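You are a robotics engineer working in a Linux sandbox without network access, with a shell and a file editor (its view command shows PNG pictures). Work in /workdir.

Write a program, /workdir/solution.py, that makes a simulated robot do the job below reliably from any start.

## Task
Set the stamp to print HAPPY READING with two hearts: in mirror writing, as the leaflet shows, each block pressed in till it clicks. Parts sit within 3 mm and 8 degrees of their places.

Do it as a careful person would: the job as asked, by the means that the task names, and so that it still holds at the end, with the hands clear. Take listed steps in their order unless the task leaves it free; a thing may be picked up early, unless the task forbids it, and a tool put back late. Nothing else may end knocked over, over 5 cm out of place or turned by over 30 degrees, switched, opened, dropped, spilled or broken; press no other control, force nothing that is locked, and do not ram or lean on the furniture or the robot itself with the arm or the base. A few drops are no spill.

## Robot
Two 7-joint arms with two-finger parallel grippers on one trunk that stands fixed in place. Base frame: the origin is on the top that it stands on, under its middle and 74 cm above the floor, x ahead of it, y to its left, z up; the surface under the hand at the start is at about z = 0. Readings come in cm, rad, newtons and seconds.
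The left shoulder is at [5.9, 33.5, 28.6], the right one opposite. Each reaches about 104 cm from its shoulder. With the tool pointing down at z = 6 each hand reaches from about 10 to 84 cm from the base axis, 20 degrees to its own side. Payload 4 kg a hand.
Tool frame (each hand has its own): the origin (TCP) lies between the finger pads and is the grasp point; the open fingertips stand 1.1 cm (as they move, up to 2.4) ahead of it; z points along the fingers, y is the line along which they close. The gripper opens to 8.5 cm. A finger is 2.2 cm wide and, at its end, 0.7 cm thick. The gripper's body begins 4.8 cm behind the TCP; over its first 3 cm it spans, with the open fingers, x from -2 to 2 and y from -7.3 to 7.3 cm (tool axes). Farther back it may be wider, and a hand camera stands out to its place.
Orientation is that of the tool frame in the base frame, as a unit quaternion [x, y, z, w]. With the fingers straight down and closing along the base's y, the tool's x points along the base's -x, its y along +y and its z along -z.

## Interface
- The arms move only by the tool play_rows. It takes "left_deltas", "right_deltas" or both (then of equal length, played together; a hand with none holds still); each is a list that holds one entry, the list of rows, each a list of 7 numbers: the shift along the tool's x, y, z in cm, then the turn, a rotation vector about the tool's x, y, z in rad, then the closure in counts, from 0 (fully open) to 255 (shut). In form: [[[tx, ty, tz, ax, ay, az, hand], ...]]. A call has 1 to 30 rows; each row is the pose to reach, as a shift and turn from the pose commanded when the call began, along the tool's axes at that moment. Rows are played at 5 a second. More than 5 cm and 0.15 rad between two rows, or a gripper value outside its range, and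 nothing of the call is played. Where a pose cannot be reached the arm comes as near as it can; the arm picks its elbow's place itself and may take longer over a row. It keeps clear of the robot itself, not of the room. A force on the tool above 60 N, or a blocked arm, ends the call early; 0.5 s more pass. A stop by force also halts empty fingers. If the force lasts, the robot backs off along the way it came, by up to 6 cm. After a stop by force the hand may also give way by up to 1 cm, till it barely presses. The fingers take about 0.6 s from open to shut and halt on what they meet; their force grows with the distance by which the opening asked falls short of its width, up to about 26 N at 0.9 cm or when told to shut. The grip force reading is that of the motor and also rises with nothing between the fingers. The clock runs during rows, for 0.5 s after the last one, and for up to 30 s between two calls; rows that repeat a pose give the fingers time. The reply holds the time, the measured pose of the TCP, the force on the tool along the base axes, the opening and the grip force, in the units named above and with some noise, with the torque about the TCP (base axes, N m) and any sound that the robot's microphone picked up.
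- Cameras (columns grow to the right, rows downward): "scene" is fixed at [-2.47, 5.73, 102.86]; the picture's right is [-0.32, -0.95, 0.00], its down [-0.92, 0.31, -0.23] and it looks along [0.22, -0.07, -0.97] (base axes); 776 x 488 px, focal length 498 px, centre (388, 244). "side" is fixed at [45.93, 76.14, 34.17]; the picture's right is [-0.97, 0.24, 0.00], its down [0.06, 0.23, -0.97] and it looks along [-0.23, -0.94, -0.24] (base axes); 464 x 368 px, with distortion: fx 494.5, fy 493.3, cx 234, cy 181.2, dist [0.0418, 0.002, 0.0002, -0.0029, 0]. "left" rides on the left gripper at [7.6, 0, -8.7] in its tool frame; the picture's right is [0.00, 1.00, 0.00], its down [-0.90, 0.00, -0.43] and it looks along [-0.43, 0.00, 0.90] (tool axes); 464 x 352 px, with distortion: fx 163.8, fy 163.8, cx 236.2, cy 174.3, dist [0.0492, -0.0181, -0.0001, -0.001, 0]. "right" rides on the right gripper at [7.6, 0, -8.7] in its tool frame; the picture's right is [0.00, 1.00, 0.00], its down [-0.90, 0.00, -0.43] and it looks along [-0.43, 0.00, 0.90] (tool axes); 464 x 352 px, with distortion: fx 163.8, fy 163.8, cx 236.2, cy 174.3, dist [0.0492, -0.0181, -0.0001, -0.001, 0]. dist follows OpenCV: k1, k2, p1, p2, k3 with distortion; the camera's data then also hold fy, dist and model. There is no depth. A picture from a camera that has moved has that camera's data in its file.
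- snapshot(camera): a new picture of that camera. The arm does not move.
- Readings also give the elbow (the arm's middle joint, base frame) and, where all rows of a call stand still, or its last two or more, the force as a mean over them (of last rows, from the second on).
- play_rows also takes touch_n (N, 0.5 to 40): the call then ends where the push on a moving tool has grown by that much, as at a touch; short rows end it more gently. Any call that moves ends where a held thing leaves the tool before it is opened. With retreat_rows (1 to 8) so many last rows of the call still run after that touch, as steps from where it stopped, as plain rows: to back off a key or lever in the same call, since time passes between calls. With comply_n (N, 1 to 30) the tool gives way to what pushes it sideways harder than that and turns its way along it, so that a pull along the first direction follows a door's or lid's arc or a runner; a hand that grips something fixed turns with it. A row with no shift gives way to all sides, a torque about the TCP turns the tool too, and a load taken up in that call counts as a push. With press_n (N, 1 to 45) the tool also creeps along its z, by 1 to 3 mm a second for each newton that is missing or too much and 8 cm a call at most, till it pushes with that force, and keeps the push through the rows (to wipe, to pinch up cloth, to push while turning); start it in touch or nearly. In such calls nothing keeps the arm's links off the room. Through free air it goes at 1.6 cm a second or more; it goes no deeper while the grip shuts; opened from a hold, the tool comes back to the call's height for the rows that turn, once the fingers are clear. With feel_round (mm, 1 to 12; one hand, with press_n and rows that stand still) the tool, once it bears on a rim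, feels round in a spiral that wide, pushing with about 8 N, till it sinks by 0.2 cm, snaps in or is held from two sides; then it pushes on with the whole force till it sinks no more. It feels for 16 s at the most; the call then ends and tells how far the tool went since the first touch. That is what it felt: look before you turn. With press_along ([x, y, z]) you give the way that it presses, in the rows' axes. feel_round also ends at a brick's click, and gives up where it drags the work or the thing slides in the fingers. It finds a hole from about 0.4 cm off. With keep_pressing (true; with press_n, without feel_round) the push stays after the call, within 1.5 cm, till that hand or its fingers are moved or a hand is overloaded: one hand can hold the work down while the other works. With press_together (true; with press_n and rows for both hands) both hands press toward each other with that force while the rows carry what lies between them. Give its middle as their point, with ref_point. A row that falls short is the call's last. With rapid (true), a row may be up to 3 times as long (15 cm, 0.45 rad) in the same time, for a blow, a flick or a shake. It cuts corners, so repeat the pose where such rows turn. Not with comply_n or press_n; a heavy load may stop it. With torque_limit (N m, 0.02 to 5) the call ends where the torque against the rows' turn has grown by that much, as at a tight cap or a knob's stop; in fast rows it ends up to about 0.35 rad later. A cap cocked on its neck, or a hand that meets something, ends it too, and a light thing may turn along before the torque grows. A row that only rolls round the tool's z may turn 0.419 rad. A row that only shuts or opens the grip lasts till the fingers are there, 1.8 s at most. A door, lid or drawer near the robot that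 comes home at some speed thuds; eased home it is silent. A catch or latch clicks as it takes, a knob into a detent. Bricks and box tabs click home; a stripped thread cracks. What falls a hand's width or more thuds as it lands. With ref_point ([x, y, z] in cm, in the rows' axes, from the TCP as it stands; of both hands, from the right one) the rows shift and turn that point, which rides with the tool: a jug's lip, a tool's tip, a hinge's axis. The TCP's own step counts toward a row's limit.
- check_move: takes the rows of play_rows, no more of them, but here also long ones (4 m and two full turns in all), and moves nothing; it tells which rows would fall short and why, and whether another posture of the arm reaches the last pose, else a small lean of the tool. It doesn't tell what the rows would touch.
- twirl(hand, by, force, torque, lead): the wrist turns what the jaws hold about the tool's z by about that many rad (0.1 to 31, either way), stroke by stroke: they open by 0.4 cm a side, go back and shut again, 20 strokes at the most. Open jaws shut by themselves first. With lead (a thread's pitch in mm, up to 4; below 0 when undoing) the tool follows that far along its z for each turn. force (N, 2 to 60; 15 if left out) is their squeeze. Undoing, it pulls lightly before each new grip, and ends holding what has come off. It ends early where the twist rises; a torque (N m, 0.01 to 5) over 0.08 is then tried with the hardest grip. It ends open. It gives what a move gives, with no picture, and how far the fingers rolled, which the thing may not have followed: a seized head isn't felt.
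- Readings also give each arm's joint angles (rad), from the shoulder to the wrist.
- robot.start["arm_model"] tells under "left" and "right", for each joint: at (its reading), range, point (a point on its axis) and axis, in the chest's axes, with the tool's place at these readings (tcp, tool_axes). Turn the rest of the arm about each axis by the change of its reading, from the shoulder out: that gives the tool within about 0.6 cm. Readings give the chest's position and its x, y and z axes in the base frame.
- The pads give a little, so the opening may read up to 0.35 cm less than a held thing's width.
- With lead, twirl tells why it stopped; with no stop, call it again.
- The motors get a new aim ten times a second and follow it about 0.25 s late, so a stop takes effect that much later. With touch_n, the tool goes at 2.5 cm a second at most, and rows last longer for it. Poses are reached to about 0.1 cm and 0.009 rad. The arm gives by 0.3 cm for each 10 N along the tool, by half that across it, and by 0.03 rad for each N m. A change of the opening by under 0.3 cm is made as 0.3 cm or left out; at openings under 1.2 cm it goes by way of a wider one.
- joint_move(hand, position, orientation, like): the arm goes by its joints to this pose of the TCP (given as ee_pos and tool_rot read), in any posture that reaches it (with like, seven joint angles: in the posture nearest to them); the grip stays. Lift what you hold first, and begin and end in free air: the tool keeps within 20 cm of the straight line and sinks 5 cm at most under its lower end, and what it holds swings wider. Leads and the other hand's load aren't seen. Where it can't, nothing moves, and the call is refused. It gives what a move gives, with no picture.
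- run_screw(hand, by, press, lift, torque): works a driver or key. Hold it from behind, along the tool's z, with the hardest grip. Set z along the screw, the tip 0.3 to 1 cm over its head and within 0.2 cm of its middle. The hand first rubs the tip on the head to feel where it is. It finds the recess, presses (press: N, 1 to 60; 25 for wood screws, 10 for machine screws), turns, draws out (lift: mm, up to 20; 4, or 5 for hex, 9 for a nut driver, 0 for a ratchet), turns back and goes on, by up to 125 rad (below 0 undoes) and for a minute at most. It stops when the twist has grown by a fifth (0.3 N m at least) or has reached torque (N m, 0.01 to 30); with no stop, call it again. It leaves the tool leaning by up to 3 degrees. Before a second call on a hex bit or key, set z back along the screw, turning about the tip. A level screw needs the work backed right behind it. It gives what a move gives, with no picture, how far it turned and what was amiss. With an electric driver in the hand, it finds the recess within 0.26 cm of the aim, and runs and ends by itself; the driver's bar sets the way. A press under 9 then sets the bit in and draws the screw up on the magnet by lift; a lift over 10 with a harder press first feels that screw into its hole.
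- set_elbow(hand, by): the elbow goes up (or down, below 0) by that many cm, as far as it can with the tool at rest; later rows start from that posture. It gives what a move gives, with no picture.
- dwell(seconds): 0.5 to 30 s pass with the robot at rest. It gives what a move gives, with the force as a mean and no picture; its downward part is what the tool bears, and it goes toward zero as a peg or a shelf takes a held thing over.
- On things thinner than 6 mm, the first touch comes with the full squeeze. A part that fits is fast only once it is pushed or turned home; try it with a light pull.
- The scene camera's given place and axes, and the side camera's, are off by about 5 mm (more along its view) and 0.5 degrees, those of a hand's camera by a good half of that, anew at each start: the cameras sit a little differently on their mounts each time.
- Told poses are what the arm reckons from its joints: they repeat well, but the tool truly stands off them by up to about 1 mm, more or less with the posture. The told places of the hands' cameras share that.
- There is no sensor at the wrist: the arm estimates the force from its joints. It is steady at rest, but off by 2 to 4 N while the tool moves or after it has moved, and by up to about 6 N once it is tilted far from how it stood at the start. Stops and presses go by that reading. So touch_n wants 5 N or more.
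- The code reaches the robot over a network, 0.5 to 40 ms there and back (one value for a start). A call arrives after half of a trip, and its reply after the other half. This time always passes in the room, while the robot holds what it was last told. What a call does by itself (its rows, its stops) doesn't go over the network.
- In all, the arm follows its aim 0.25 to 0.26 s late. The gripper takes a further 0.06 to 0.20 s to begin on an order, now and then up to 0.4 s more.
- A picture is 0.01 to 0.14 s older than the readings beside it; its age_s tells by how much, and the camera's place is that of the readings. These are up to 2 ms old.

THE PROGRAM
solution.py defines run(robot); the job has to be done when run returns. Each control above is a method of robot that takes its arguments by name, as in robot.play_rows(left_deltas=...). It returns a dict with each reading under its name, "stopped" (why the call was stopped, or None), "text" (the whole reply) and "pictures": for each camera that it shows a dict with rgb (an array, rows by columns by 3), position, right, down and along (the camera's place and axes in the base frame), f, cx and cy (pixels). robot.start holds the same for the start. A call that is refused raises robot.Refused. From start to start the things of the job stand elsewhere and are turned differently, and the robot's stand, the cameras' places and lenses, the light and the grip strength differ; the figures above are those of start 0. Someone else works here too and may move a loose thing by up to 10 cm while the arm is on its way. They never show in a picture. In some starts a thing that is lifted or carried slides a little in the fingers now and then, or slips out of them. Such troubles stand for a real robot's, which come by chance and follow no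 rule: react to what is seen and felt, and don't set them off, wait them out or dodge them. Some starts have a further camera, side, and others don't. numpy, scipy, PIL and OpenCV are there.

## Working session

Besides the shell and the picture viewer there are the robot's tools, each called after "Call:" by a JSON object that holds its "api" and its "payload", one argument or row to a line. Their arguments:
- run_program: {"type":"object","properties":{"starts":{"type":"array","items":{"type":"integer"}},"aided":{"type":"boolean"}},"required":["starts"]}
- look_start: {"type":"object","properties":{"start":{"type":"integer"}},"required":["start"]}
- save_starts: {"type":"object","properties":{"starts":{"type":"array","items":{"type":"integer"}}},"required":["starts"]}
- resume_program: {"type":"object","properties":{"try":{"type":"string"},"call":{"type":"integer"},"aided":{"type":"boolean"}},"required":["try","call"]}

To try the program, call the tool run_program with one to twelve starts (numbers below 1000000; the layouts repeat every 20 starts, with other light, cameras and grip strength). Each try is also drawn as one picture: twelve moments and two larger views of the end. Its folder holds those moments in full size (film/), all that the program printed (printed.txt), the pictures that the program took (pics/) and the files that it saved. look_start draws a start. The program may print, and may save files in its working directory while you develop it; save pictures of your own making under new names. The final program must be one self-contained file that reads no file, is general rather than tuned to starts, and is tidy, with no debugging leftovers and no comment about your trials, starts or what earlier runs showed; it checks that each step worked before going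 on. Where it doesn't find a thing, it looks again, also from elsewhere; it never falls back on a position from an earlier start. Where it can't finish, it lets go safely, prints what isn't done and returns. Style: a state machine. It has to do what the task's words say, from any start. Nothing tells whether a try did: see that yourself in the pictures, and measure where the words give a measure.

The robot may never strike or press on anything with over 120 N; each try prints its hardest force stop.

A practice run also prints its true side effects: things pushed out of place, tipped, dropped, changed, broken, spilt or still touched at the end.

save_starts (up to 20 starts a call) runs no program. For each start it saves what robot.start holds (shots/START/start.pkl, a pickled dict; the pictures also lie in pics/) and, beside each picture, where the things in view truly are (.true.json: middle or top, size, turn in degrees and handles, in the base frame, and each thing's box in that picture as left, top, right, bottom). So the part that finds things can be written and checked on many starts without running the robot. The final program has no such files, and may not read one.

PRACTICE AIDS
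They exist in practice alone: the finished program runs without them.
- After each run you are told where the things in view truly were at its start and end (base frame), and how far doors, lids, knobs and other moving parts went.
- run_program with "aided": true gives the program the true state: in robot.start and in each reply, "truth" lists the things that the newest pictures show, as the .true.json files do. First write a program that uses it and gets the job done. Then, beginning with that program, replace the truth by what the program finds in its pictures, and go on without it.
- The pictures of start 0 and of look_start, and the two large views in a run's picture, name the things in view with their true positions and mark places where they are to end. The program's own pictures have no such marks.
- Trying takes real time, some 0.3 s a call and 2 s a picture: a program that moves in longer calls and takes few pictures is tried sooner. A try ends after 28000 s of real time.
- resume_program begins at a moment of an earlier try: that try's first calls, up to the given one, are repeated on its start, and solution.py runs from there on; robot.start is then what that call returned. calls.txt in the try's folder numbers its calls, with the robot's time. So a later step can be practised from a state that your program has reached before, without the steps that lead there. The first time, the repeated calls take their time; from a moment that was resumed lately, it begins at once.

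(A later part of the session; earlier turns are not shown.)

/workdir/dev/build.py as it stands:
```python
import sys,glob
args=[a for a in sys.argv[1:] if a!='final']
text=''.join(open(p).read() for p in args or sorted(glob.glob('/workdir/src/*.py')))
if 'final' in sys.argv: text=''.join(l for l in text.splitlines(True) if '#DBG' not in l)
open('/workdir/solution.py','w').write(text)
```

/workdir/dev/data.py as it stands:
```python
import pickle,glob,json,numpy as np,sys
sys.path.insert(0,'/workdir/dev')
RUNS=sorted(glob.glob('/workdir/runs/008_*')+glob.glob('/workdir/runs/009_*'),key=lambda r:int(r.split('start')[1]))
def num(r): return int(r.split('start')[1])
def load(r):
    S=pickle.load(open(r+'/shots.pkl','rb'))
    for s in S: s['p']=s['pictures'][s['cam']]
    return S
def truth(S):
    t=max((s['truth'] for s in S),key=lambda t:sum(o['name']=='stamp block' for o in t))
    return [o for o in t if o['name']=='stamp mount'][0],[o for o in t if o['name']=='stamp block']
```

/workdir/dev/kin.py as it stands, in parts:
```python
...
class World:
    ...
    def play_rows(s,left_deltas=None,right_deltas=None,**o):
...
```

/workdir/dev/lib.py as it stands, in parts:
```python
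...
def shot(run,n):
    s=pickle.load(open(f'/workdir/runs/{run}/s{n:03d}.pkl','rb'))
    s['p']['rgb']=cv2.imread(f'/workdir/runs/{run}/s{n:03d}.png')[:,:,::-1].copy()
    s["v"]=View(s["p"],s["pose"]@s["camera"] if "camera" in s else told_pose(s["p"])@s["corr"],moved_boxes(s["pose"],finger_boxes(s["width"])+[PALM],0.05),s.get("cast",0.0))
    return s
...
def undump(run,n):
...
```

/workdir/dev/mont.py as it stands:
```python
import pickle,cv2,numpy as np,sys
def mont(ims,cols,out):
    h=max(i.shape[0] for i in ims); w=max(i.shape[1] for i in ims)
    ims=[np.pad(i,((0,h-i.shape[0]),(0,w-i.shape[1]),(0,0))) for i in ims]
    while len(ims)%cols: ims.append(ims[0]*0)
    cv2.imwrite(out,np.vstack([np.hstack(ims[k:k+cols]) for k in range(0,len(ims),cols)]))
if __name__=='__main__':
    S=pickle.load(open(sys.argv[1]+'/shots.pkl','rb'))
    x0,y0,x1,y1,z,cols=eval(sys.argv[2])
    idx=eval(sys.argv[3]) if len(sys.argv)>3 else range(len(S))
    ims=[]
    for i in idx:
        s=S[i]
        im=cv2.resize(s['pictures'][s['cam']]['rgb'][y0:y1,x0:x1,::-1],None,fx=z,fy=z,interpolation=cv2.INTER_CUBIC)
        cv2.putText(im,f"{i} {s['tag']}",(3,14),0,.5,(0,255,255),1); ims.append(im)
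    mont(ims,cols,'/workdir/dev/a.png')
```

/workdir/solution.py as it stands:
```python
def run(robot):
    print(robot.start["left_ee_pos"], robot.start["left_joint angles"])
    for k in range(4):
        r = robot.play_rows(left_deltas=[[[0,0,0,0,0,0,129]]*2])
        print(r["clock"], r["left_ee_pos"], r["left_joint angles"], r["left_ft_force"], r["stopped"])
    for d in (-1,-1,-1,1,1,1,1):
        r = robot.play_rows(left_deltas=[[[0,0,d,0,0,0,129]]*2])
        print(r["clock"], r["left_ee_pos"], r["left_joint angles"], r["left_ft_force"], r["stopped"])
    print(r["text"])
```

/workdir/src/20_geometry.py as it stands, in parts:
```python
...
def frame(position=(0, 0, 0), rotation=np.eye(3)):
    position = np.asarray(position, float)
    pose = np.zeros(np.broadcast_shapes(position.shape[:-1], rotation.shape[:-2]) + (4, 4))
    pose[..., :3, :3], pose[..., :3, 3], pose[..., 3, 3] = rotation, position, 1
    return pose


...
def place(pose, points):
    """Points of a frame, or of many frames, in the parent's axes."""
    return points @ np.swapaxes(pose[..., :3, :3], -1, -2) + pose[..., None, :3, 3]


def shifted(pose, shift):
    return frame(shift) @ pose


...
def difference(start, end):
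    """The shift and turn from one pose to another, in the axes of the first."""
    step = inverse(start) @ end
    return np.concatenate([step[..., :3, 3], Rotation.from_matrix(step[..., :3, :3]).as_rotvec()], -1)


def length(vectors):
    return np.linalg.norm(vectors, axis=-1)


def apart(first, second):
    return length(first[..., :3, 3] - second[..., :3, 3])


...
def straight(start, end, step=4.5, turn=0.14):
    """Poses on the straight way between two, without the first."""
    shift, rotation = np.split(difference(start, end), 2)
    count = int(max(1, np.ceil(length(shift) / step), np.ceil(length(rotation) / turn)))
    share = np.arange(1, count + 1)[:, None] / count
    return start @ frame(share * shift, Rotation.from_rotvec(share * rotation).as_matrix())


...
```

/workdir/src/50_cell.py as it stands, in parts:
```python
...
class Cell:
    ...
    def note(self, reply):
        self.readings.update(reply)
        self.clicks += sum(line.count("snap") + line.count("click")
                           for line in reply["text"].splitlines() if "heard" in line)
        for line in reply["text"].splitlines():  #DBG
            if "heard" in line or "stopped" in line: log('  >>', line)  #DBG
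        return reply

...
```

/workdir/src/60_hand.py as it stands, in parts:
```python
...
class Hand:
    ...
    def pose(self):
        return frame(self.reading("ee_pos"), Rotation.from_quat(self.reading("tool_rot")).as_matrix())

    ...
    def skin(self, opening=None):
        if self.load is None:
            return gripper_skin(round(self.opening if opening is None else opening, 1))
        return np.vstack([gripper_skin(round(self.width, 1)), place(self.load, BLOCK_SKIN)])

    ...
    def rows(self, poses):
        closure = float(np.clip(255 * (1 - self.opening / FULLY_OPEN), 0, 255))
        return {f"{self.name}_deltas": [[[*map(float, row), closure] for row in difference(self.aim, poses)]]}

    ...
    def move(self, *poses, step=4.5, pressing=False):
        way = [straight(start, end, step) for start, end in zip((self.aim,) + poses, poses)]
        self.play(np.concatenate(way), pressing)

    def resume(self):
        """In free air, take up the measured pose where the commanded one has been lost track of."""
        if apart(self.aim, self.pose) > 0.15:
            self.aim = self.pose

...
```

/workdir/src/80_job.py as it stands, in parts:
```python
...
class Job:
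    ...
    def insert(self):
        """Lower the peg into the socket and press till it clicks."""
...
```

Call:
{"api": "resume_program", "payload": {
  "try": "018_start12",
  "call": 313,
  "aided": true
}}

```text
start 12: the program ran to its end; ended at 429 s after 11 calls; force stops 0; side effects: none; picture: runs/019_start12/film.png
truly, at the start (base frame, cm): stamp mount middle [29.5, -5.5, 2.1], turned -90.0 degrees; stamp block middle [32.5, 7.7, 2.1], turned 173.0 degrees; stamp block middle [42.6, -22.3, 2.1], turned -105.0 degrees; stamp block middle [12.8, -9.6, 1.3], turned 97.0 degrees; stamp block middle [43.0, 5.5, 2.1], turned 134.0 degrees; stamp block middle [12.8, -39.2, 1.3], turned 22.0 degrees; stamp block middle [32.2, 16.1, 2.1], turned 49.0 degrees; stamp block middle [19.7, 22.9, 2.1], turned -15.0 degrees; stamp block middle [17.6, 17.8, 2.1], turned 159.0 degrees; stamp block middle [16.1, 1.6, 1.3], turned -141.0 degrees; stamp block middle [20.9, -2.5, 2.1], turned -164.0 degrees; stamp block middle [36.6, 11.1, 2.1], turned 73.0 degrees; stamp block middle [40.9, -27.7, 2.1], turned 96.0 degrees; stamp block middle [27.2, -38.3, 2.1], turned -151.0 degrees; stamp block middle [18.6, -6.9, 2.1], turned 107.0 degrees; greeting stamp leaflet middle [62.4, -5.8, 13.3], turned -92.0 degrees
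truly, at the end (base frame, cm): stamp mount middle [29.5, -5.4, 2.1], turned -90.0 degrees; stamp block middle [32.0, -12.1, 3.9], turned -90.0 degrees; stamp block middle [32.0, -9.9, 3.9], turned -90.0 degrees; stamp block middle [12.0, -1.4, 1.1], turned 68.0 degrees; stamp block middle [32.0, -5.4, 3.9], turned -91.0 degrees; stamp block middle [32.0, -3.1, 3.9], turned -91.0 degrees; stamp block middle [32.0, -0.9, 3.9], turned -90.0 degrees; stamp block middle [32.0, 1.4, 3.9], turned -90.0 degrees; stamp block middle [27.0, -12.1, 3.9], turned -91.0 degrees; stamp block middle [27.0, -9.9, 3.9], turned -90.0 degrees; stamp block middle [32.0, -7.6, 3.9], turned -90.0 degrees; stamp block middle [36.6, 11.1, 2.1], turned 73.0 degrees; stamp block middle [40.9, -27.7, 2.1], turned 96.0 degrees; stamp block middle [27.2, -38.3, 2.1], turned -151.0 degrees; stamp block middle [18.6, -6.9, 2.1], turned 107.0 degrees; project board middle [34.0, -5.5, 0.4], turned -90.0 degrees
[12.56, -10.08, 8.4] [1.206, 0.616, -0.3, 1.852, 0.257, 0.707, -0.192]
419.9 [12.57, -10.09, 8.42] [1.206, 0.616, -0.3, 1.852, 0.257, 0.707, -0.192] [-0.4, -1.3, 0.7] None
420.8 [12.57, -10.09, 8.41] [1.206, 0.616, -0.3, 1.852, 0.257, 0.707, -0.192] [-0.3, -1.3, 0.7] None
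421.8 [12.57, -10.09, 8.41] [1.206, 0.616, -0.3, 1.852, 0.257, 0.707, -0.192] [-0.3, -1.4, 0.7] None
422.6 [12.57, -10.09, 8.41] [1.206, 0.616, -0.3, 1.852, 0.257, 0.707, -0.192] [-0.4, -1.3, 0.8] None
423.6 [12.57, -10.01, 9.38] [1.201, 0.597, -0.309, 1.845, 0.25, 0.733, -0.185] [0.8, -1.0, 0.2] None
424.5 [12.54, -10.08, 10.39] [1.196, 0.579, -0.316, 1.834, 0.241, 0.761, -0.18] [0.9, -1.0, 0.5] None
425.4 [12.61, -10.03, 11.37] [1.189, 0.562, -0.323, 1.824, 0.232, 0.787, -0.171] [-0.4, -1.5, 1.3] None
426.3 [12.6, -10.03, 10.32] [1.194, 0.581, -0.316, 1.834, 0.243, 0.759, -0.18] [1.5, -2.2, 1.5] None
427.2 [12.49, -10.05, 9.34] [1.201, 0.599, -0.309, 1.843, 0.25, 0.733, -0.188] [-0.9, -0.6, -0.6] None
428.1 [12.53, -10.01, 8.41] [1.206, 0.616, -0.302, 1.854, 0.258, 0.707, -0.194] [-0.5, -2.1, 0.4] None
429.0 [12.54, -10.05, 7.38] [1.211, 0.635, -0.293, 1.862, 0.267, 0.679, -0.201] [0.5, -2.0, 1.3] None
clock: 429.0
left_ee_pos: [12.54, -10.05, 7.38]
left_tool_rot: [0.746, -0.666, -0.001, 0.003]
left_ft_force: [0.5, -2.0, 1.3]
left_ft_torque: [0.43, 0.16, -0.04]
left_width: 4.2
left_finger_force: 0.0
left_joint angles: [1.211, 0.635, -0.293, 1.862, 0.267, 0.679, -0.201]
left_elbow: [15.21, 10.02, 62.62]
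right_ee_pos: [40.87, -40.02, 72.46]
right_tool_rot: [0.649, 0.491, 0.383, 0.437]
right_ft_force: [2.3, 0.1, 3.7]
right_ft_torque: [-0.13, 0.5, -0.06]
right_width: 8.53
right_finger_force: 0.1
right_joint angles: [-0.133, -0.499, 0.012, 1.499, 0.073, 0.902, 1.44]
right_elbow: [-14.1, -30.9, 65.48]
left joints allow a turn about the tool's z of: [4.014, -3.665]
chest position: [-0.01, -0.01, 28.59]
chest axes: [[1.0, 0.0, 0.0], [0.0, 1.0, 0.0], [0.0, 0.0, 1.0]]
```

```bash
cd /workdir && python3 - <<'E'
import sys; sys.path.insert(0,'/workdir/dev'); from sub import sub
sub('60','''        """Go through the poses. Unless it is pressing, the hand has to arrive."""
        for first''','''        """Go through the poses. Unless it is pressing, the hand has to arrive."""
        leeway = 0.45 + 0.01 * apart(self.aim, poses).max()
        for first''')
sub('60','(length(shift) > 0.45 or length(turn) > 0.05)','(length(shift) > leeway or length(turn) > 0.05)')
sub('60','''        """In free air, take up the measured pose where the commanded one has been lost track of."""
        if apart(self.aim, self.pose) > 0.15:
            self.aim = self.pose
''','''        """In free air, take up the measured pose as far as the commanded one has been lost track of."""
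        shift, turn = np.split(difference(self.aim, self.pose), 2)
        if length(turn) > 0.015:
            self.aim = self.pose
        elif length(shift) > 0.15:
            self.aim = self.aim @ frame(shift)
''')
sub('60','''        way = (goal - self.aim)[:3, 3]
        reply = self.cell.note(self.robot.play_rows(**self.rows(straight(self.aim, goal, 0.5)), touch_n=force))
        self.aim = self.pose if reply["stopped"] else goal
        return (goal - self.pose)[:3, 3] @ way / (length(way) + 1e-6)
''','''        way = (goal - self.aim)[:3, 3] / (apart(goal, self.aim) + 1e-6)
        reply = self.cell.note(self.robot.play_rows(**self.rows(straight(self.aim, goal, 0.5)), touch_n=force))
        short = (goal - self.pose)[:3, 3] @ way
        self.aim = shifted(goal, -short * way) if reply["stopped"] else goal
        return short
''')
sub('60','''            (self.swing if move.ndim == 1 else self.play)(move)
''','''            (self.swing if move.ndim == 1 else self.play)(move)
        log('  arrived', difference(self.aim, self.pose) * [1, 1, 1, 100, 100, 100])  #DBG
        self.resume()
''')
sub('15','CHAOS, DICE = 0.0','CHAOS, DICE = 0.25')
E
python3 dev/build.py; grep -n "CHAOS," solution.py
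```

```text
49:CHAOS, DICE = 0.25, []  #DBG
```

Call:
{"api": "run_program", "payload": {
  "starts": [31,33],
  "aided": true
}}

```text
start 31: the program ran to its end; ended at 1056 s after 699 calls; force stops 0; side effects: none; picture: runs/020_start31/film.png
truly, at the start (base frame, cm): stamp mount middle [29.5, -5.5, 2.1], turned -90.0 degrees; stamp block middle [27.5, -17.2, 2.1], turned 83.0 degrees; stamp block middle [41.8, -3.9, 2.1], turned 115.0 degrees; stamp block middle [23.1, 28.1, 2.1], turned 117.0 degrees; stamp block middle [37.3, -1.1, 2.1], turned 162.0 degrees; stamp block middle [19.1, -23.7, 2.1], turned -89.0 degrees; stamp block middle [40.0, 7.7, 2.1], turned 121.0 degrees; stamp block middle [20.5, -5.7, 2.1], turned -168.0 degrees; stamp block middle [26.2, 18.8, 2.1], turned 119.0 degrees; stamp block middle [18.2, -36.6, 2.1], turned -1.0 degrees; stamp block middle [10.4, -13.3, 1.3], turned 3.0 degrees; stamp block middle [33.2, -22.5, 2.1], turned 81.0 degrees; stamp block middle [38.2, -9.8, 2.1], turned -43.0 degrees; stamp block middle [10.0, -7.6, 1.3], turned 119.0 degrees; stamp block middle [7.3, -21.5, 1.3], turned 120.0 degrees; greeting stamp leaflet middle [63.0, -6.7, 13.3], turned -90.0 degrees
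truly, at the end (base frame, cm): stamp mount middle [29.6, -5.4, 2.1], turned -90.0 degrees; stamp block middle [32.1, 1.3, 3.9], turned -90.0 degrees; stamp block middle [32.1, -9.9, 3.9], turned 90.0 degrees; stamp block middle [27.1, -7.7, 3.9], turned -90.0 degrees; stamp block middle [32.1, -5.4, 3.9], turned -90.0 degrees; stamp block middle [32.1, -3.2, 3.9], turned -90.0 degrees; stamp block middle [32.1, -0.9, 3.9], turned -90.0 degrees; stamp block middle [32.1, -12.2, 3.9], turned -91.0 degrees; stamp block middle [27.1, -12.2, 3.9], turned -90.0 degrees; stamp block middle [27.1, -9.9, 3.9], turned -90.0 degrees; stamp block middle [32.1, -7.7, 3.9], turned -90.0 degrees; stamp block middle [27.1, -5.4, 3.9], turned -90.0 degrees; stamp block middle [27.1, -3.2, 3.9], turned -90.0 degrees; stamp block middle [27.1, -0.9, 3.9], turned 90.0 degrees; stamp block middle [27.1, 1.3, 3.9], turned -90.0 degrees; colour wheel leaflet middle [63.4, -42.0, 101.3], turned -90.0 degrees
carry: chaos
approach: the block does not lie as it did
carry: chaos
carry: chaos
carry: chaos
carry: chaos
carry: chaos
approach: the block does not lie as it did
The stamp is set.

start 33: the program ran to its end; ended at 1070 s after 626 calls; force stops 18, the hardest at 106 N; side effects: wheel leaflet was pushed out of place; picture: runs/020_start33/film.png
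truly, at the start (base frame, cm): stamp mount middle [24.5, -10.5, 2.1], turned -90.0 degrees; stamp block middle [35.3, -30.0, 2.1], turned 112.0 degrees; stamp block middle [38.5, -17.1, 2.1], turned 136.0 degrees; stamp block middle [8.4, -14.7, 1.3], turned -170.0 degrees; stamp block middle [34.2, 11.3, 2.1], turned -146.0 degrees; stamp block middle [16.6, -39.8, 2.1], turned -26.0 degrees; stamp block middle [38.2, -9.9, 2.1], turned 76.0 degrees; stamp block middle [13.3, -17.3, 2.1], turned 148.0 degrees; stamp block middle [14.0, 21.5, 2.1], turned 99.0 degrees; stamp block middle [-0.1, -26.6, 1.3], turned 94.0 degrees; stamp block middle [7.9, 7.5, 1.3], turned 163.0 degrees; stamp block middle [37.5, -5.8, 2.1], turned -16.0 degrees; stamp block middle [25.6, -25.4, 2.1], turned -113.0 degrees; stamp block middle [14.9, -9.2, 2.1], turned -6.0 degrees; stamp block middle [2.3, -11.9, 1.3], turned 132.0 degrees; greeting stamp leaflet middle [56.9, -17.7, 13.3], turned -90.0 degrees
truly, at the end (base frame, cm): stamp mount middle [24.3, -10.4, 2.1], turned -90.0 degrees; stamp block middle [26.8, -3.7, 3.9], turned -90.0 degrees; stamp block middle [26.8, -14.9, 3.9], turned 90.0 degrees; stamp block middle [26.8, -12.7, 3.9], turned -90.0 degrees; stamp block middle [26.8, -10.4, 3.9], turned -90.0 degrees; stamp block middle [26.8, -8.2, 3.9], turned -90.0 degrees; stamp block middle [26.8, -5.9, 3.9], turned -90.0 degrees; stamp block middle [26.8, -17.2, 3.9], turned -90.0 degrees; stamp block middle [21.8, -17.2, 3.9], turned -90.0 degrees; stamp block middle [21.8, -14.9, 3.9], turned -90.0 degrees; stamp block middle [21.8, -12.7, 3.9], turned -90.0 degrees; stamp block middle [21.8, -10.4, 3.9], turned -90.0 degrees; stamp block middle [21.3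, -12.7, 6.4], turned -92.0 degrees; stamp block middle [14.9, -9.2, 2.1], turned -6.0 degrees; stamp block middle [2.3, -11.9, 1.3], turned 132.0 degrees; colour wheel leaflet middle [60.4, -42.0, 101.3], turned -90.0 degrees
op); the commanded pose is now the measured one
search: the right hand did not arrive: stopped in row 4 (right hand): the force on the tool passed its limit at 76 N (the readings are from after the stop); the commanded pose is now the measured one
search: the right hand did not arrive: stopped in row 4 (right hand): the force on the tool passed its limit at 74 N (the readings are from after the stop); the commanded pose is now the measured one
search: the right hand did not arrive: stopped in row 3 (right hand): the force on the tool passed its limit at 67 N (the readings are from after the stop); the commanded pose is now the measured one
search: the right hand did not arrive: stopped in row 3 (right hand): the force on the tool passed its limit at 77 N (the readings are from after the stop); the commanded pose is now the measured one
search: the right hand did not arrive: stopped in row 3 (right hand): the force on the tool passed its limit at 76 N (the readings are from after the stop); the commanded pose is now the measured one
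search: the right hand did not arrive: stopped in row 4 (right hand): the force on the tool passed its limit at 73 N (the readings are from after the stop); the commanded pose is now the measured one
search: the right hand did not arrive: stopped in row 3 (right hand): the force on the tool passed its limit at 75 N (the readings are from after the stop); the commanded pose is now the measured one
search: the right hand did not arrive: stopped in row 3 (right hand): the force on the tool passed its limit at 72 N (the readings are from after the stop); the commanded pose is now the measured one
search: the right hand did not arrive: stopped in row 5 (right hand): the force on the tool passed its limit at 72 N (the readings are from after the stop); the commanded pose is now the measured one
search: the right hand did not arrive: stopped in row 4 (right hand): the force on the tool passed its limit at 74 N (the readings are from after the stop); the commanded pose is now the measured one
search: the right hand did not arrive: stopped in row 4 (right hand): the force on the tool passed its limit at 72 N (the readings are from after the stop); the commanded pose is now the measured one
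park: the right hand did not arrive: stopped in row 3 (right hand): the force on the tool passed its limit at 73 N (the readings are from after the stop); the commanded pose is now the measured one
Not done: I (socket 12), N (socket 13), G (socket 14)
```

```bash
cd /workdir && cat runs/020_start33/printed.txt | cut -c1-170 | head -30; n=$(grep -n "passed its limit" runs/020_start33/log.txt | head -1 | cut -d: -f1); sed -n "$((n-60)),$((n+30))p" runs/020_start33/log.txt | cut -c1-170
```

```text
approach: the left hand did not arrive: it fell short
approach: the left hand did not arrive: it fell short
approach: the block does not lie as it did
carry: chaos
approach: the block does not lie as it did
carry: chaos
carry: chaos
inspect: a block is not where it was seen
approach: the block does not lie as it did
approach: the block does not lie as it did
inspect: a block is not where it was seen
inspect: a block is not where it was seen
search: the right hand did not arrive: stopped in row 10 (right hand): the arm was blocked (hand on something outside); the commanded pose is now the measured one
search: the right hand did not arrive: stopped in row 3 (right hand): the force on the tool passed its limit at 72 N (the readings are from after the stop); the commanded
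search: the right arm was stopped: stopped (right hand): the force on the tool passed its limit at 106 N (the readings are from after the stop); the commanded pose is now
search: the right hand did not arrive: stopped in row 4 (right hand): the force on the tool passed its limit at 68 N (the readings are from after the stop); the commanded
search: the right hand did not arrive: stopped in row 3 (right hand): the force on the tool passed its limit at 74 N (the readings are from after the stop); the commanded
search: the right hand did not arrive: stopped in row 4 (right hand): the force on the tool passed its limit at 66 N (the readings are from after the stop); the commanded
search: the right hand did not arrive: stopped in row 3 (right hand): the force on the tool passed its limit at 68 N (the readings are from after the stop); the commanded
search: the right hand did not arrive: stopped in row 4 (right hand): the force on the tool passed its limit at 76 N (the readings are from after the stop); the commanded
search: the right hand did not arrive: stopped in row 4 (right hand): the force on the tool passed its limit at 74 N (the readings are from after the stop); the commanded
search: the right hand did not arrive: stopped in row 3 (right hand): the force on the tool passed its limit at 67 N (the readings are from after the stop); the commanded
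search: the right hand did not arrive: stopped in row 3 (right hand): the force on the tool passed its limit at 77 N (the readings are from after the stop); the commanded
search: the right hand did not arrive: stopped in row 3 (right hand): the force on the tool passed its limit at 76 N (the readings are from after the stop); the commanded
search: the right hand did not arrive: stopped in row 4 (right hand): the force on the tool passed its limit at 73 N (the readings are from after the stop); the commanded
search: the right hand did not arrive: stopped in row 3 (right hand): the force on the tool passed its limit at 75 N (the readings are from after the stop); the commanded
search: the right hand did not arrive: stopped in row 3 (right hand): the force on the tool passed its limit at 72 N (the readings are from after the stop); the commanded
search: the right hand did not arrive: stopped in row 5 (right hand): the force on the tool passed its limit at 72 N (the readings are from after the stop); the commanded
search: the right hand did not arrive: stopped in row 4 (right hand): the force on the tool passed its limit at 74 N (the readings are from after the stop); the commanded
search: the right hand did not arrive: stopped in row 4 (right hand): the force on the tool passed its limit at 72 N (the readings are from after the stop); the commanded
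 940.1   arrived [ 0.05 -0.07  0.03 -0.18  0.29 -0.34]
 940.1   shot 142
 940.1   search 2 GN
 940.1 choose right 11
 940.1 search right 11
 951.3   arrived [-0.04  0.    0.03  0.11 -0.45  0.09]
 951.3   shot 143
 951.3   search 2 NG
 951.3 choose right 11
 951.3 search right 11
 963.4   arrived [ 0.   -0.03 -0.06 -0.03  0.   -0.13]
 963.4   shot 144
 963.4   search 2 NG
 963.4 choose right 11
 963.4 search right 11
 969.6   arrived [ 0.03  0.01 -0.01 -0.24 -0.14 -0.16]
 969.6   shot 145
 969.6   search 2 NG
 969.6 choose right 11
 969.6 search right 11
 972.2   arrived [ 0.01 -0.01  0.02 -0.15  0.12 -0.24]
 972.2   shot 146
 972.2   search 2 NG
 972.2 choose right 11
 972.2 search right 11
 984.1   arrived [-0.02  0.01 -0.    0.09  0.02  0.41]
 984.1   shot 147
 984.1   search 2 NG
 984.1 choose right 11
 984.1 search right 11
 990.2   arrived [ 0.05 -0.   -0.01  0.01 -0.39 -0.1 ]
 994.4   arrived [ 0.   -0.01 -0.01  0.01  0.11  0.08]
 994.4   shot 148
 994.4   search 2 NG
 994.4 choose left 11
 994.4 search left 11
1002.5   arrived [-0.01 -0.01 -0.03 -0.2  -0.4  -0.4 ]
1002.5   shot 149
1002.5   search 3 GNI
1002.5 choose left 11
1002.5 inspect left 11
1010.7   arrived [-0.01  0.05  0.01 -0.14 -0.24  0.16]
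1010.7   shot 150
1010.7 MISHAP a block is not where it was seen
1010.7   dump 12
1010.7 recover left 11
1010.7 choose left 11
1010.7 search left 11
1016.4   arrived [-0.01 -0.01 -0.07  0.03 -0.04  0.35]
1030.5   arrived [ 0.02 -0.04  0.05 -0.15  0.08  0.22]
1030.5   shot 151
1030.5   search 2 GN
1030.5 choose right 11
1030.5 search right 11
1046.9   >> stopped in row 10 (right hand): the arm was blocked (hand on something outside); the commanded pose is now the measured one
1046.9 MISHAP the right hand did not arrive: stopped in row 10 (right hand): the arm was blocked (hand on something outside); the commanded pose is now the measured one
1046.9   dump 13
1046.9 recover right 11
1046.9 choose right 11
1046.9 search right 11
1048.0   >> stopped in row 3 (right hand): the force on the tool passed its limit at 72 N (the readings are from after the stop); the commanded pose is now the measured o
1048.0 MISHAP the right hand did not arrive: stopped in row 3 (right hand): the force on the tool passed its limit at 72 N (the readings are from after the stop); the com
1048.0   dump 14
1048.0 recover right 11
1048.0 choose right 11
1048.0 search right 11
1050.2   >> stopped (right hand): the force on the tool passed its limit at 106 N (the readings are from after the stop); the commanded pose is now the measured one
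1050.2 MISHAP the right arm was stopped: stopped (right hand): the force on the tool passed its limit at 106 N (the readings are from after the stop); the commanded pose 
1050.2   dump 15
1050.2 recover right 11
1050.2 choose right 11
1050.2 search right 11
1051.5   >> stopped in row 4 (right hand): the force on the tool passed its limit at 68 N (the readings are from after the stop); the commanded pose is now the measured o
1051.5 MISHAP the right hand did not arrive: stopped in row 4 (right hand): the force on the tool passed its limit at 68 N (the readings are from after the stop); the com
1051.5   dump 16
1051.5 recover right 11
1051.5 choose right 11
1051.5 search right 11
1052.5   >> stopped in row 3 (right hand): the force on the tool passed its limit at 74 N (the readings are from after the stop); the commanded pose is now the measured o
1052.5 MISHAP the right hand did not arrive: stopped in row 3 (right hand): the force on the tool passed its limit at 74 N (the readings are from after the stop); the com
1052.5   dump 17
1052.5 recover right 11
1052.5 choose right 11
1052.5 search right 11
1054.0   >> stopped in row 4 (right hand): the force on the tool passed its limit at 66 N (the readings are from after the stop); the commanded pose is now the measured o
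1054.0 MISHAP the right hand did not arrive: stopped in row 4 (right hand): the force on the tool passed its limit at 66 N (the readings are from after the stop); the com
1054.0   dump 18
1054.0 recover right 11
1054.0 choose right 11
1054.0 search right 11
1055.1   >> stopped in row 3 (right hand): the force on the tool passed its limit at 68 N (the readings are from after the stop); the commanded pose is now the measured o
```

View /workdir/runs/020_start33/film.png

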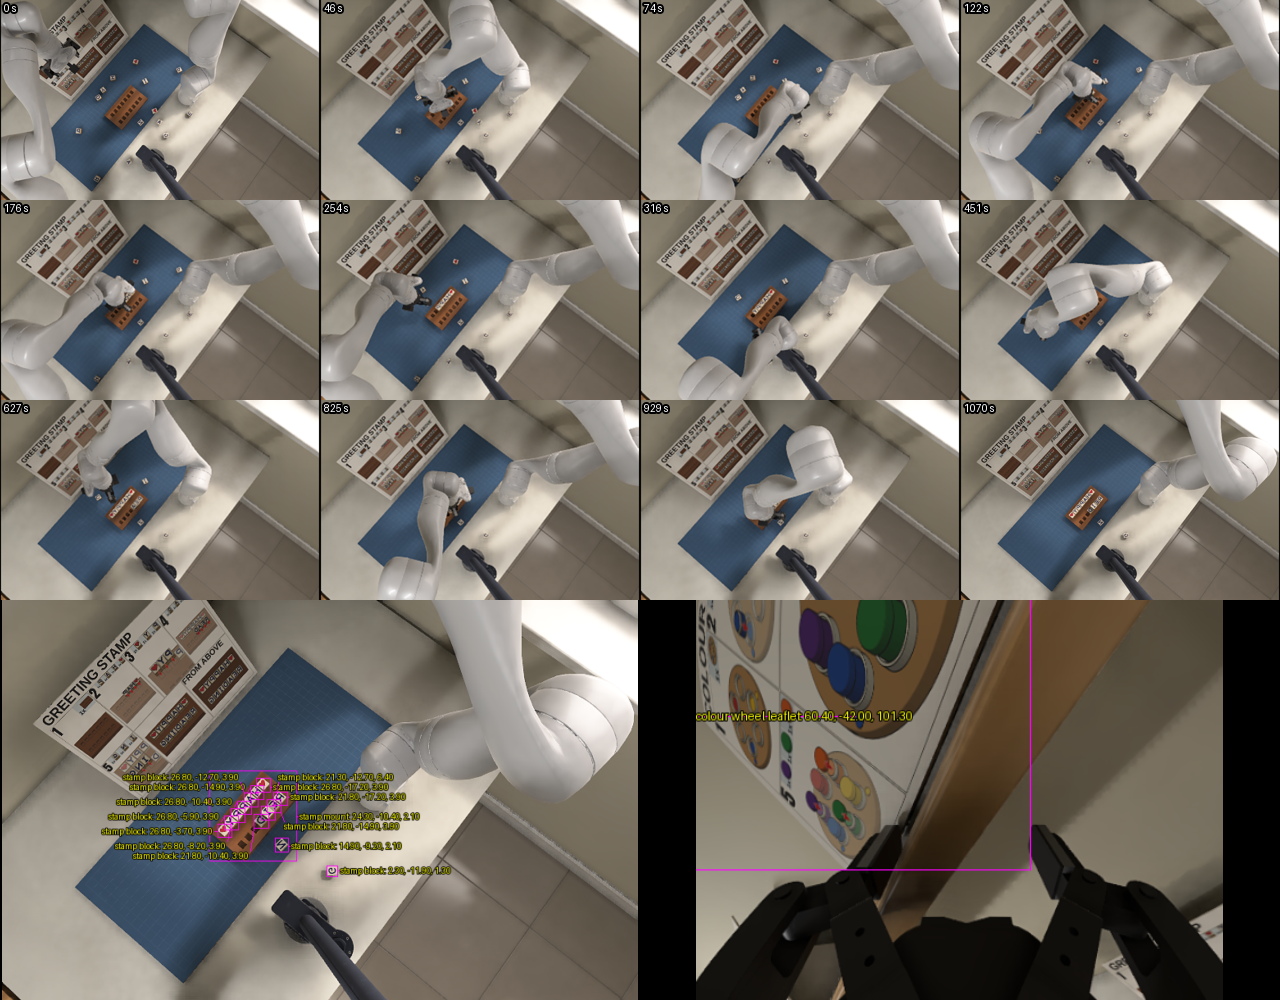

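```bash
cd /workdir && cat > /tmp/a.py <<'E'
exec(open('/workdir/dev/lib.py').read())
for n in (1,2,13,14,15,16,25):
    j=undump('020_start33',n); h=j.hand
    print('\n'.join(l for l in j.cell.readings['text'].splitlines() if not l.startswith(('chest',h.other.name)) and 'torque' not in l and 'width' not in l and 'finger' not in l)); print('goal',h.goal[:3,3],h.goal[:3,2],difference(h.goal,h.pose)); print(h.pose[:3,:3].T, place(h.pose,h.skin()).max(0)); print()
s=shot('020_start33',151); print(s['pose'],s['joints'])
E
python3 /tmp/a.py; awk '$2>=1002 && $2<=1052' runs/020_start33/calls.txt; grep -h -o "colour wheel leaflet middle[^;]*" -r shots/*/ 2>/dev/null | head -3; ls shots/13 shots/13/pics
```

```text
approach: the left hand did not arrive: it fell short
clock: 190.0
left_ee_pos: [18.49, -37.05, 9.04]
left_tool_rot: [-0.535, 0.837, -0.061, -0.1]
left_ft_force: [-0.1, 0.1, 1.1]
left_joint angles: [1.161, 1.08, -0.471, 0.885, 0.309, 1.052, 0.517]
left_elbow: [21.3, -0.7, 48.6]
left hand out of reach, approached as far as the arm can: row 13 (row 13: the arm would meet the robot's body; short by 1.9 cm and 0.035 rad)
left joints allow a turn about the tool's z of: [0.698, -4.014]
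goal [ 17.231 -38.284   8.343] [-0.109 -0.235 -0.966] [-1.412 -0.626 -1.1   -0.005 -0.027 -0.   ]
[[-0.408 -0.883  0.233]
 [-0.907  0.42   0.005]
 [-0.102 -0.209 -0.973]] [ 25.399 -28.122  28.915]

approach: the left hand did not arrive: it fell short
clock: 203.4
left_ee_pos: [18.12, -36.6, 8.89]
left_tool_rot: [-0.515, 0.817, -0.14, -0.219]
left_ft_force: [-0.7, 0.6, 0.8]
left_joint angles: [0.969, 0.995, -0.564, 1.279, 0.178, 0.56, 0.677]
left_elbow: [26.4, 4.39, 51.8]
left hand out of reach, approached as far as the arm can: row 15 (row 15: the arm would meet the robot's body; short by 1.2 cm and 0.0 rad)
left joints allow a turn about the tool's z of: [0.524, -4.538]
goal [ 17.781 -37.119   7.838] [-0.213 -0.452 -0.866] [-0.005 -0.085 -1.218  0.     0.002  0.006]
[[-0.374 -0.78   0.502]
 [-0.903  0.431 -0.003]
 [-0.214 -0.454 -0.865]] [ 26.535 -25.015  28.921]

search: the right hand did not arrive: stopped in row 10 (right hand): the arm was blocked (hand on something outside); the commanded pose is now the measured one
clock: 1046.9
right_ee_pos: [46.54, -40.91, 84.01]
right_tool_rot: [0.544, -0.47, 0.542, -0.436]
right_ft_force: [-0.2, 4.0, 2.0]
right_joint angles: [-0.037, -0.384, 0.215, 1.361, -0.323, 0.661, -1.042]
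right_elbow: [-9.69, -33.01, 67.61]
right joints allow a turn about the tool's z of: [2.443, -5.061]
stops so far: 1
stopped in row 10 (right hand): the arm was blocked (hand on something outside); the commanded pose is now the measured one
goal [ 40.875 -39.923  72.492] [ 0.927 -0.188 -0.323] [  0.746 -12.737   1.713   0.314  -0.124  -0.139]
[[-0.029 -0.983  0.18 ]
 [-0.039 -0.179 -0.983]
 [ 0.999 -0.035 -0.033]] [ 47.844 -34.018  91.766]

search: the right hand did not arrive: stopped in row 3 (right hand): the force on the tool passed its limit at 72 N (the readings are from after the stop); the commanded pose is now the measured one
clock: 1048.0
right_ee_pos: [46.1, -41.64, 84.31]
right_tool_rot: [0.555, -0.477, 0.575, -0.365]
right_ft_force: [2.3, 0.5, 5.2]
right_joint angles: [-0.195, -0.367, 0.08, 1.302, -0.188, 0.719, -1.093]
right_elbow: [-8.91, -30.57, 67.92]
right joints allow a turn about the tool's z of: [2.443, -4.887]
stops so far: 2, the hardest at 72 N
stopped in row 3 (right hand): the force on the tool passed its limit at 72 N (the readings are from after the stop); the commanded pose is now the measured one
goal [ 40.875 -39.923  72.493] [ 0.927 -0.188 -0.323] [  7.09  -10.854   1.345   0.258   0.053   0.221]
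[[-0.117 -0.95   0.29 ]
 [-0.11  -0.278 -0.954]
 [ 0.987 -0.143 -0.072]] [ 47.842 -33.402  92.394]

search: the right arm was stopped: stopped (right hand): the force on the tool passed its limit at 106 N (the readings are from after the stop); the commanded pose is now the measured one
clock: 1050.2
right_ee_pos: [49.58, -35.34, 85.06]
right_tool_rot: [0.619, -0.358, 0.601, -0.357]
right_ft_force: [-2.6, 1.5, 0.4]
right_joint angles: [0.002, -0.328, 0.096, 1.316, -0.173, 0.616, -0.885]
right_elbow: [-7.51, -33.59, 68.4]
stops so far: 3, the hardest at 106 N
stopped (right hand): the force on the tool passed its limit at 106 N (the readings are from after the stop); the commanded pose is now the measured one
goal [-0.699 16.5   17.719] [ 0.423  0.    -0.906] [-74.028 -51.84  -39.783   1.131  -0.677  -1.835]
[[ 0.021 -0.872  0.488]
 [-0.014 -0.489 -0.872]
 [ 1.     0.012 -0.023]] [ 50.754 -29.041  93.4  ]

search: the right hand did not arrive: stopped in row 4 (right hand): the force on the tool passed its limit at 68 N (the readings are from after the stop); the commanded pose is now the measured one
clock: 1051.5
right_ee_pos: [49.6, -35.89, 85.39]
right_tool_rot: [0.646, -0.32, 0.615, -0.321]
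right_ft_force: [-3.4, -1.1, 2.6]
right_joint angles: [0.038, -0.318, 0.138, 1.276, -0.182, 0.661, -0.75]
right_elbow: [-7.0, -33.99, 68.6]
right joints allow a turn about the tool's z of: [2.793, -4.538]
stops so far: 4, the hardest at 106 N
stopped in row 4 (right hand): the force on the tool passed its limit at 68 N (the readings are from after the stop); the commanded pose is now the measured one
goal [ 43.879 -50.838  16.028] [-0.366 -0.211 -0.906] [-18.05  -10.085 -68.116   0.639   1.985   1.103]
[[ 0.04  -0.807  0.589]
 [-0.019 -0.59  -0.808]
 [ 0.999  0.021 -0.038]] [ 50.816 -29.863  94.524]

search: the right hand did not arrive: stopped in row 4 (right hand): the force on the tool passed its limit at 73 N (the readings are from after the stop); the commanded pose is now the measured one
clock: 1062.4
right_ee_pos: [50.38, -33.08, 86.72]
right_tool_rot: [0.661, -0.233, 0.65, -0.294]
right_ft_force: [-4.1, -2.6, -1.9]
right_joint angles: [0.037, -0.305, 0.11, 1.288, -0.281, 0.592, -0.499]
right_elbow: [-6.6, -34.01, 68.69]
right joints allow a turn about the tool's z of: [2.967, -4.363]
stops so far: 13, the hardest at 106 N
stopped in row 4 (right hand): the force on the tool passed its limit at 73 N (the readings are from after the stop); the commanded pose is now the measured one
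goal [28.5   31.438 16.1  ] [ 0.  0. -1.] [-44.934  51.208 -70.62   -0.174   1.751   1.313]
[[ 0.047 -0.69   0.722]
 [ 0.074 -0.719 -0.691]
 [ 0.996  0.086  0.018]] [ 51.877 -27.155  95.412]

[[  0.455   0.865   0.213  -4.21 ]
 [  0.783  -0.502   0.366 -48.17 ]
 [  0.423   0.     -0.906  11.77 ]
 [  0.      0.      0.      1.   ]] {'right': array([-1.271,  0.719,  1.288,  2.271, -0.518,  1.147, -2.281]), 'left': array([-0.124, -0.501,  0.014,  1.499,  0.079,  0.904,  1.129])}
596 1002.5 s play_rows
597 1002.5 s snapshot
598 1010.7 s play_rows
599 1010.7 s snapshot
600 1016.4 s play_rows
601 1023.3 s play_rows
602 1029.8 s play_rows
603 1030.5 s play_rows
604 1030.5 s snapshot
605 1037.9 s play_rows
606 1044.5 s play_rows
607 1046.9 s play_rows
608 1048.0 s play_rows
609 1048.8 s play_rows
610 1050.2 s joint_move
611 1051.5 s play_rows
shots/13:
pics
start.pkl

shots/13/pics:
000_left.json
000_left.png
000_left.true.json
000_right.json
000_right.png
000_right.true.json
000_scene.json
000_scene.png
000_scene.true.json
000_side.json
000_side.png
000_side.true.json
```

```bash
cd /workdir && grep -v "arrived\|steer\|press z\|choose\|shot\|dump\|enter\|pressed\|snap" runs/020_start33/log.txt | awk '$1>205 && $1<345 || $1>690 && $1<900' | cut -c1-140 | grep -v "^ *[0-9.]* \(grasp\|carry\|align\|insert\|confirm\|recover\|decide\|approach\|search\) "
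```

```text
 209.8   block P 0.98 [ 16.55 -39.76   2.05]
 209.8   plan left cost 12.8 stage angle 30 open 4.8
 216.2 MISHAP the block does not lie as it did
 217.2 inspect left 4
 219.2   block P 0.98 [ 23.12 -33.83   2.05]
 219.2   plan left cost 2.6 set angle 0 open 4.2
 223.7   near 0.96 [-0.   -0.01  0.    0.    0.   -0.01] z 2.05
 227.7   width 2.28 off [-0.04 -0.01  0.03  0.   -0.   -0.  ]
 231.2   mount [ 0.06  0.02  0.02 -0.    0.    0.  ] False
 231.2   held 0.96 [-0.44 -0.08 -0.  ] mm width 2.28
 233.2   mount [ 0.03 -0.04  0.03 -0.    0.    0.  ] False
 233.2   held 0.96 [-0.25 -0.07 -0.  ] mm width 2.28
 242.4   seat 4 0.98 [-0.1  -0.01  0.01]
 242.4 press_home left 4
 251.6   seat 4 0.98 [-0.    0.01  0.01]
 251.6 inspect left 5
 253.9   block Y 0.98 [38.13 -9.91  2.05]
 253.9   plan left cost 2.6 set angle 0 open 4.2
 256.5   near 0.97 [ 0.01 -0.01  0.    0.    0.    0.  ] z 2.05
 260.5   width 2.28 off [ 0.01 -0.02 -0.02  0.   -0.    0.  ]
 267.6   mount [-0.01  0.02  0.02 -0.   -0.    0.  ] False
 267.6   held 0.98 [-0.59 -0.21  0.  ] mm width 2.28
 269.7   mount [-0.03  0.01 -0.01 -0.   -0.    0.  ] False
 269.7   held 0.97 [-0.39 -0.19 -0.  ] mm width 2.28
 278.7   seat 5 0.98 [ 0.01 -0.    0.  ]
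 278.7 inspect left 6
 282.7   block * 0.99 [ 35.22 -30.03   2.05]
 282.7   plan left cost 2.6 set angle 0 open 4.2
 285.8   near 0.98 [ 0.02 -0.02  0.    0.    0.    0.  ] z 2.05
 289.6   width 2.28 off [ 0.05 -0.06 -0.06  0.   -0.   -0.  ]
 300.6   CHAOS [-0.47  0.03  1.4  -0.26 -0.29  0.34]
 300.6 MISHAP chaos
 303.8   search 8 ARGEIDN?
 307.1   search 8 ARGEIDN?
 307.1 inspect left 6
 312.7   block None 0.00 [14.36  5.29  2.05]
 312.7 examine left 6
 319.4   body 0.93 last 0.95 tilt 90 [14.27  5.17  1.85] 1
 319.4   plan left cost 15.8 stage angle 60 open 4.2
 324.8   body 0.93 last 0.93 tilt 90 [14.27  5.16  1.85] 1
 324.8   near 0.93 [ 0.  0.  0. -0.  0.  0.] z 1.85
 324.8   plan left cost 24.5 stage angle 75 open 4.2
 328.9   body 0.93 last 0.98 tilt 90 [14.27  5.16  1.85] 1
 328.9   near 0.93 [ 0.  0.  0. -0.  0.  0.] z 1.85
 333.5   width 2.28 off [-0.01  0.04 -0.04 -0.    0.   -0.  ]
 334.2 put_down left 6
 339.1   put [33.    7.5   1.85] short 0.01 push 3.6
 341.3 inspect left 6
 343.3   block None 0.00 [32.92  7.71  2.05]
 343.3 examine left 6
 691.5   block None 0.00 [32.92 17.45  2.05]
 691.5 examine right 10
 697.9   body 0.93 last 0.95 tilt 90 [32.95 17.56  1.85] 1
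 697.9   plan left cost 16.0 stage angle 45 open 4.2
 712.5   body 0.92 last 0.85 tilt 90 [32.95 17.56  1.85] 1
 712.5   near 0.93 [ 0. -0.  0.  0.  0. -0.] z 1.85
 717.2   width 2.31 off [ 0.03  0.02  0.    0.   -0.    0.  ]
 717.9 put_down left 10
 725.4   put [33.    7.5   2.05] short 0.11 push 6.1
 727.5 inspect left 10
 729.9   block D 0.95 [32.97  7.48  2.05]
 729.9   plan left cost 2.0 set angle 0 open 4.2
 731.6   near 0.96 [0.01 0.01 0.   0.   0.   0.01] z 2.05
 735.6   width 2.28 off [-0.    0.04 -0.    0.    0.    0.  ]
 738.9   mount [ 0.06 -0.03 -0.07  0.    0.    0.  ] False
 738.9   held 0.96 [-0.45 -0.21  0.  ] mm width 2.28
 741.0   mount [-0.01  0.02  0.03  0.   -0.    0.  ] False
 741.0   held 0.94 [-0.23 -0.3   0.  ] mm width 2.28
 750.1   seat 10 0.96 [ 0.07 -0.01 -0.01]
 750.1 press_home left 10
 759.8   seat 10 0.97 [-0.    0.   -0.01]
 759.8 inspect left 11
 762.4   block I 0.93 [ 25.56 -25.4    2.05]
 762.4   plan left cost 1.9 set angle 0 open 4.2
 764.1   near 0.93 [-0.01  0.01  0.    0.    0.    0.  ] z 2.05
 768.1   width 2.31 off [-0.01 -0.    0.02 -0.    0.    0.  ]
 775.2   CHAOS [-0.34 -4.48  0.46  0.    0.    0.  ]
 775.2 MISHAP chaos
 781.8   search 2 GN
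 784.9   search 3 GNI
 784.9 inspect left 11
 793.9 MISHAP a block is not where it was seen
 804.4   search 3 GN?
 804.4 inspect left 11
 807.6   block None 0.00 [ 18.76 -14.44   4.65]
 807.6 examine left 11
 813.5   body 0.44 last 0.45 tilt 89 [ 21.25 -13.24   4.62] 2
 813.5   body 0.60 last 0.81 tilt 14 [ 21.23 -12.88   6.48] 2
 813.5   plan left cost 11.8 stage angle 0 open 4.8
 825.3 MISHAP the block does not lie as it did
 838.8   seat 9 0.00 [-0.08 -0.05  0.13]
 838.8   search 3 GN?
 838.8 inspect left 11
 842.6   block None 0.00 [ 21.71 -13.7    4.65]
 842.6 examine left 11
 848.6   body 0.66 last 0.89 tilt 6 [ 21.26 -12.73   6.53] 2
 848.6   body 0.74 last 0.89 tilt 6 [ 21.28 -12.75   6.53] 1
 848.6   plan left cost 11.5 stage angle 0 open 4.8
 859.5 MISHAP the block does not lie as it did
 862.2   search 2 GN
 868.4   search 2 GN
 873.0   search 2 GN
 883.2   search 2 GN
 888.0   search 2 GN
 890.9   search 2 GN
 894.0   search 2 GN
```

```bash
cd /workdir && grep -v "arrived\|steer\|press z\|choose\|shot\|dump\|enter\|pressed\|snap\|  mount\|held\|width\|  seat" runs/020_start31/log.txt | cut -c1-120 | grep -v "^ *[0-9.]* \(grasp\|carry\|align\|insert\|confirm\|recover\|decide\|approach\|search\|inspect\|put_down\) " | grep -A16 CHAOS | head -150
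```

```text
 113.9   CHAOS [ 0.92 -0.63  1.7   0.    0.    0.  ]
 113.9 MISHAP chaos
 115.8   search 13 RGA?ANDY*PIP?
 120.0   search 13 RGA?ANDY*PPI?
 122.6   block None 0.00 [32.18 -6.46  4.65]
 122.6 examine right 1
 128.3   body 0.84 last 0.86 tilt 90 [32.13 -6.32  4.45] 1
 128.3   plan right cost 14.8 stage angle 30 open 4.2
 134.6   body 0.70 last 0.67 tilt 91 [32.17 -6.32  4.53] 1
 134.6 MISHAP the block does not lie as it did
 140.6   block None 0.00 [32.26 -6.43  4.65]
 140.6 examine right 1
 148.1   body 0.88 last 0.94 tilt 90 [32.17 -6.29  4.45] 1
 148.1   plan right cost 15.1 stage angle -30 open 4.2
 155.9   body 0.85 last 0.84 tilt 90 [32.17 -6.27  4.45] 1
 155.9   near 0.88 [ 0.  0.  0. -0.  0.  0.] z 4.45
 169.9   put [38.   18.5   2.05] short 0.01 push 1.7
--
 288.2   CHAOS [ 4.24  1.72  0.83  0.07 -0.15 -0.08]
 288.2 MISHAP chaos
 294.3   search 10 ?ADRNI*GY?
 297.4   search 10 ?ADRNI*GY?
 299.7   block None 0.00 [41.17  1.62  2.05]
 299.7 examine left 4
 305.8   body 0.94 last 0.97 tilt 180 [41.16  1.58  2.05] 1
 305.8   plan left cost 27.9 stage angle 150 open 4.0
 310.7   body 0.94 last 0.96 tilt 180 [41.14  1.58  2.05] 1
 310.7   near 0.94 [-0. -0.  0.  0. -0.  0.] z 2.05
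 323.6   put [40.   18.5   1.95] short 0.02 push 3.9
 329.4   block None 0.00 [39.99 18.54  2.05]
 329.4 examine left 4
 335.9   body 0.94 last 0.97 tilt 90 [39.96 18.43  1.95] 1
 335.9   plan left cost 15.2 stage angle 60 open 4.0
 344.2   body 0.94 last 0.92 tilt 90 [39.97 18.42  1.95] 1
 344.2   near 0.94 [0. 0. 0. 0. 0. 0.] z 1.95
--
 413.5   CHAOS [-1.01  0.03  0.97  0.    0.    0.  ]
 413.5 MISHAP chaos
 415.8   search 9 ?ADNI*GR?
 425.8   search 9 ?ADNI*GR?
 429.9   block None 0.00 [31.15 -0.85  4.65]
 429.9 examine left 5
 435.9   body 0.75 last 0.92 tilt 47 [31.77 -1.04  4.53] 1
 435.9   body 0.75 last 0.93 tilt 48 [31.77 -1.04  4.52] 1
 435.9   plan left cost 16.2 stage angle 0 open 4.8
 446.5   near 0.75 [ 0.  0.  0. -0.  0.  0.] z 4.52
 457.8   put [38.   12.5   2.19] short -0.01 push -0.6
 461.5   block Y 0.96 [37.54 11.89  2.05]
 461.5   plan left cost 2.5 set angle 0 open 4.2
 463.4   near 0.96 [ 0.   -0.01  0.    0.    0.   -0.  ] z 2.05
 476.2   CHAOS [-4.12  1.74  0.72 -0.08  0.33 -0.59]
 476.2 MISHAP chaos
 478.4   search 9 ?ADN*GRI?
 483.2   search 9 ?ADN*GIR?
 485.6   block None 0.00 [22.35  5.72  2.05]
 485.6 examine left 5
 492.2   body 0.95 last 0.97 tilt 90 [22.26  5.69  1.85] 1
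 492.2   plan left cost 24.8 stage angle 90 open 4.2
 496.5   body 0.95 last 0.98 tilt 90 [22.26  5.69  1.85] 1
 496.5   near 0.95 [ 0. -0.  0.  0.  0.  0.] z 1.85
 507.4   put [38.   12.5   1.85] short -0.01 push -0.6
 511.2   block None 0.00 [37.99 12.59  2.05]
 511.2 examine left 5
 517.8   body 0.94 last 0.97 tilt 90 [37.94 12.49  1.85] 1
 517.8   plan left cost 15.6 stage angle 45 open 4.2
 526.3   body 0.93 last 0.94 tilt 90 [37.94 12.48  1.85] 1
 526.3   near 0.94 [ 0.  0.  0. -0.  0.  0.] z 1.85
--
 739.2   CHAOS [0.   0.   1.58 0.01 0.06 0.06]
 739.2 MISHAP chaos
 749.8   search 4 NGI?
 754.1   search 4 NGI?
 756.6   block None 0.00 [23.2  -8.1   2.05]
 756.6 examine right 10
 762.4   body 0.94 last 0.97 tilt 90 [23.19 -7.93  1.85] 1
 762.4   plan right cost 24.8 stage angle 0 open 4.8
 770.3   near 0.94 [ 0. -0.  0.  0.  0. -0.] z 1.85
 781.6   put [38.   12.5   1.85] short 0.03 push 1.7
 784.9   block None 0.00 [38.03 12.27  2.05]
 784.9 examine right 10
 790.8   body 0.93 last 0.94 tilt 90 [37.89 12.23  1.85] 1
 790.8   plan right cost 15.4 stage angle 45 open 4.2
 800.5   body 0.92 last 0.76 tilt 90 [37.89 12.24  1.85] 1
 800.5   near 0.93 [ 0.  0. -0.  0.  0. -0.] z 1.85
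 814.5   put [38.   12.5   2.05] short 0.11 push 2.2
--
 861.6   CHAOS [ 0.65  0.11  2.39 -0.15  0.19 -0.14]
 861.6 MISHAP chaos
 863.2   search 3 NG?
 867.8   search 3 NG?
 871.1   block None 0.00 [27.72 -2.42  4.65]
 871.1 examine right 11
 877.8   body 0.84 last 0.92 tilt 90 [27.64 -2.26  4.45] 1
 877.8   plan right cost 17.1 stage angle 45 open 3.1
 884.2   body 0.70 last 0.71 tilt 90 [27.63 -2.31  4.45] 1
 884.2   near 0.84 [ 0. -0. -0.  0.  0. -0.] z 4.45
 898.9   put [38.   12.5   2.05] short 0.03 push 1.2
 903.6   block I 0.98 [38.   12.46  2.05]
 903.6   plan right cost 2.3 set angle 0 open 4.2
 906.0   near 0.85 [ 0.02  0.01  0.    0.    0.   -0.  ] z 2.05
 935.8   block N 0.96 [ 9.99 -7.6   1.25]
 935.8   plan right cost 6.1 set angle 0 open 4.2
 944.5   near 0.96 [ 0.01 -0.02 -0.    0.    0.    0.  ] z 1.25
```

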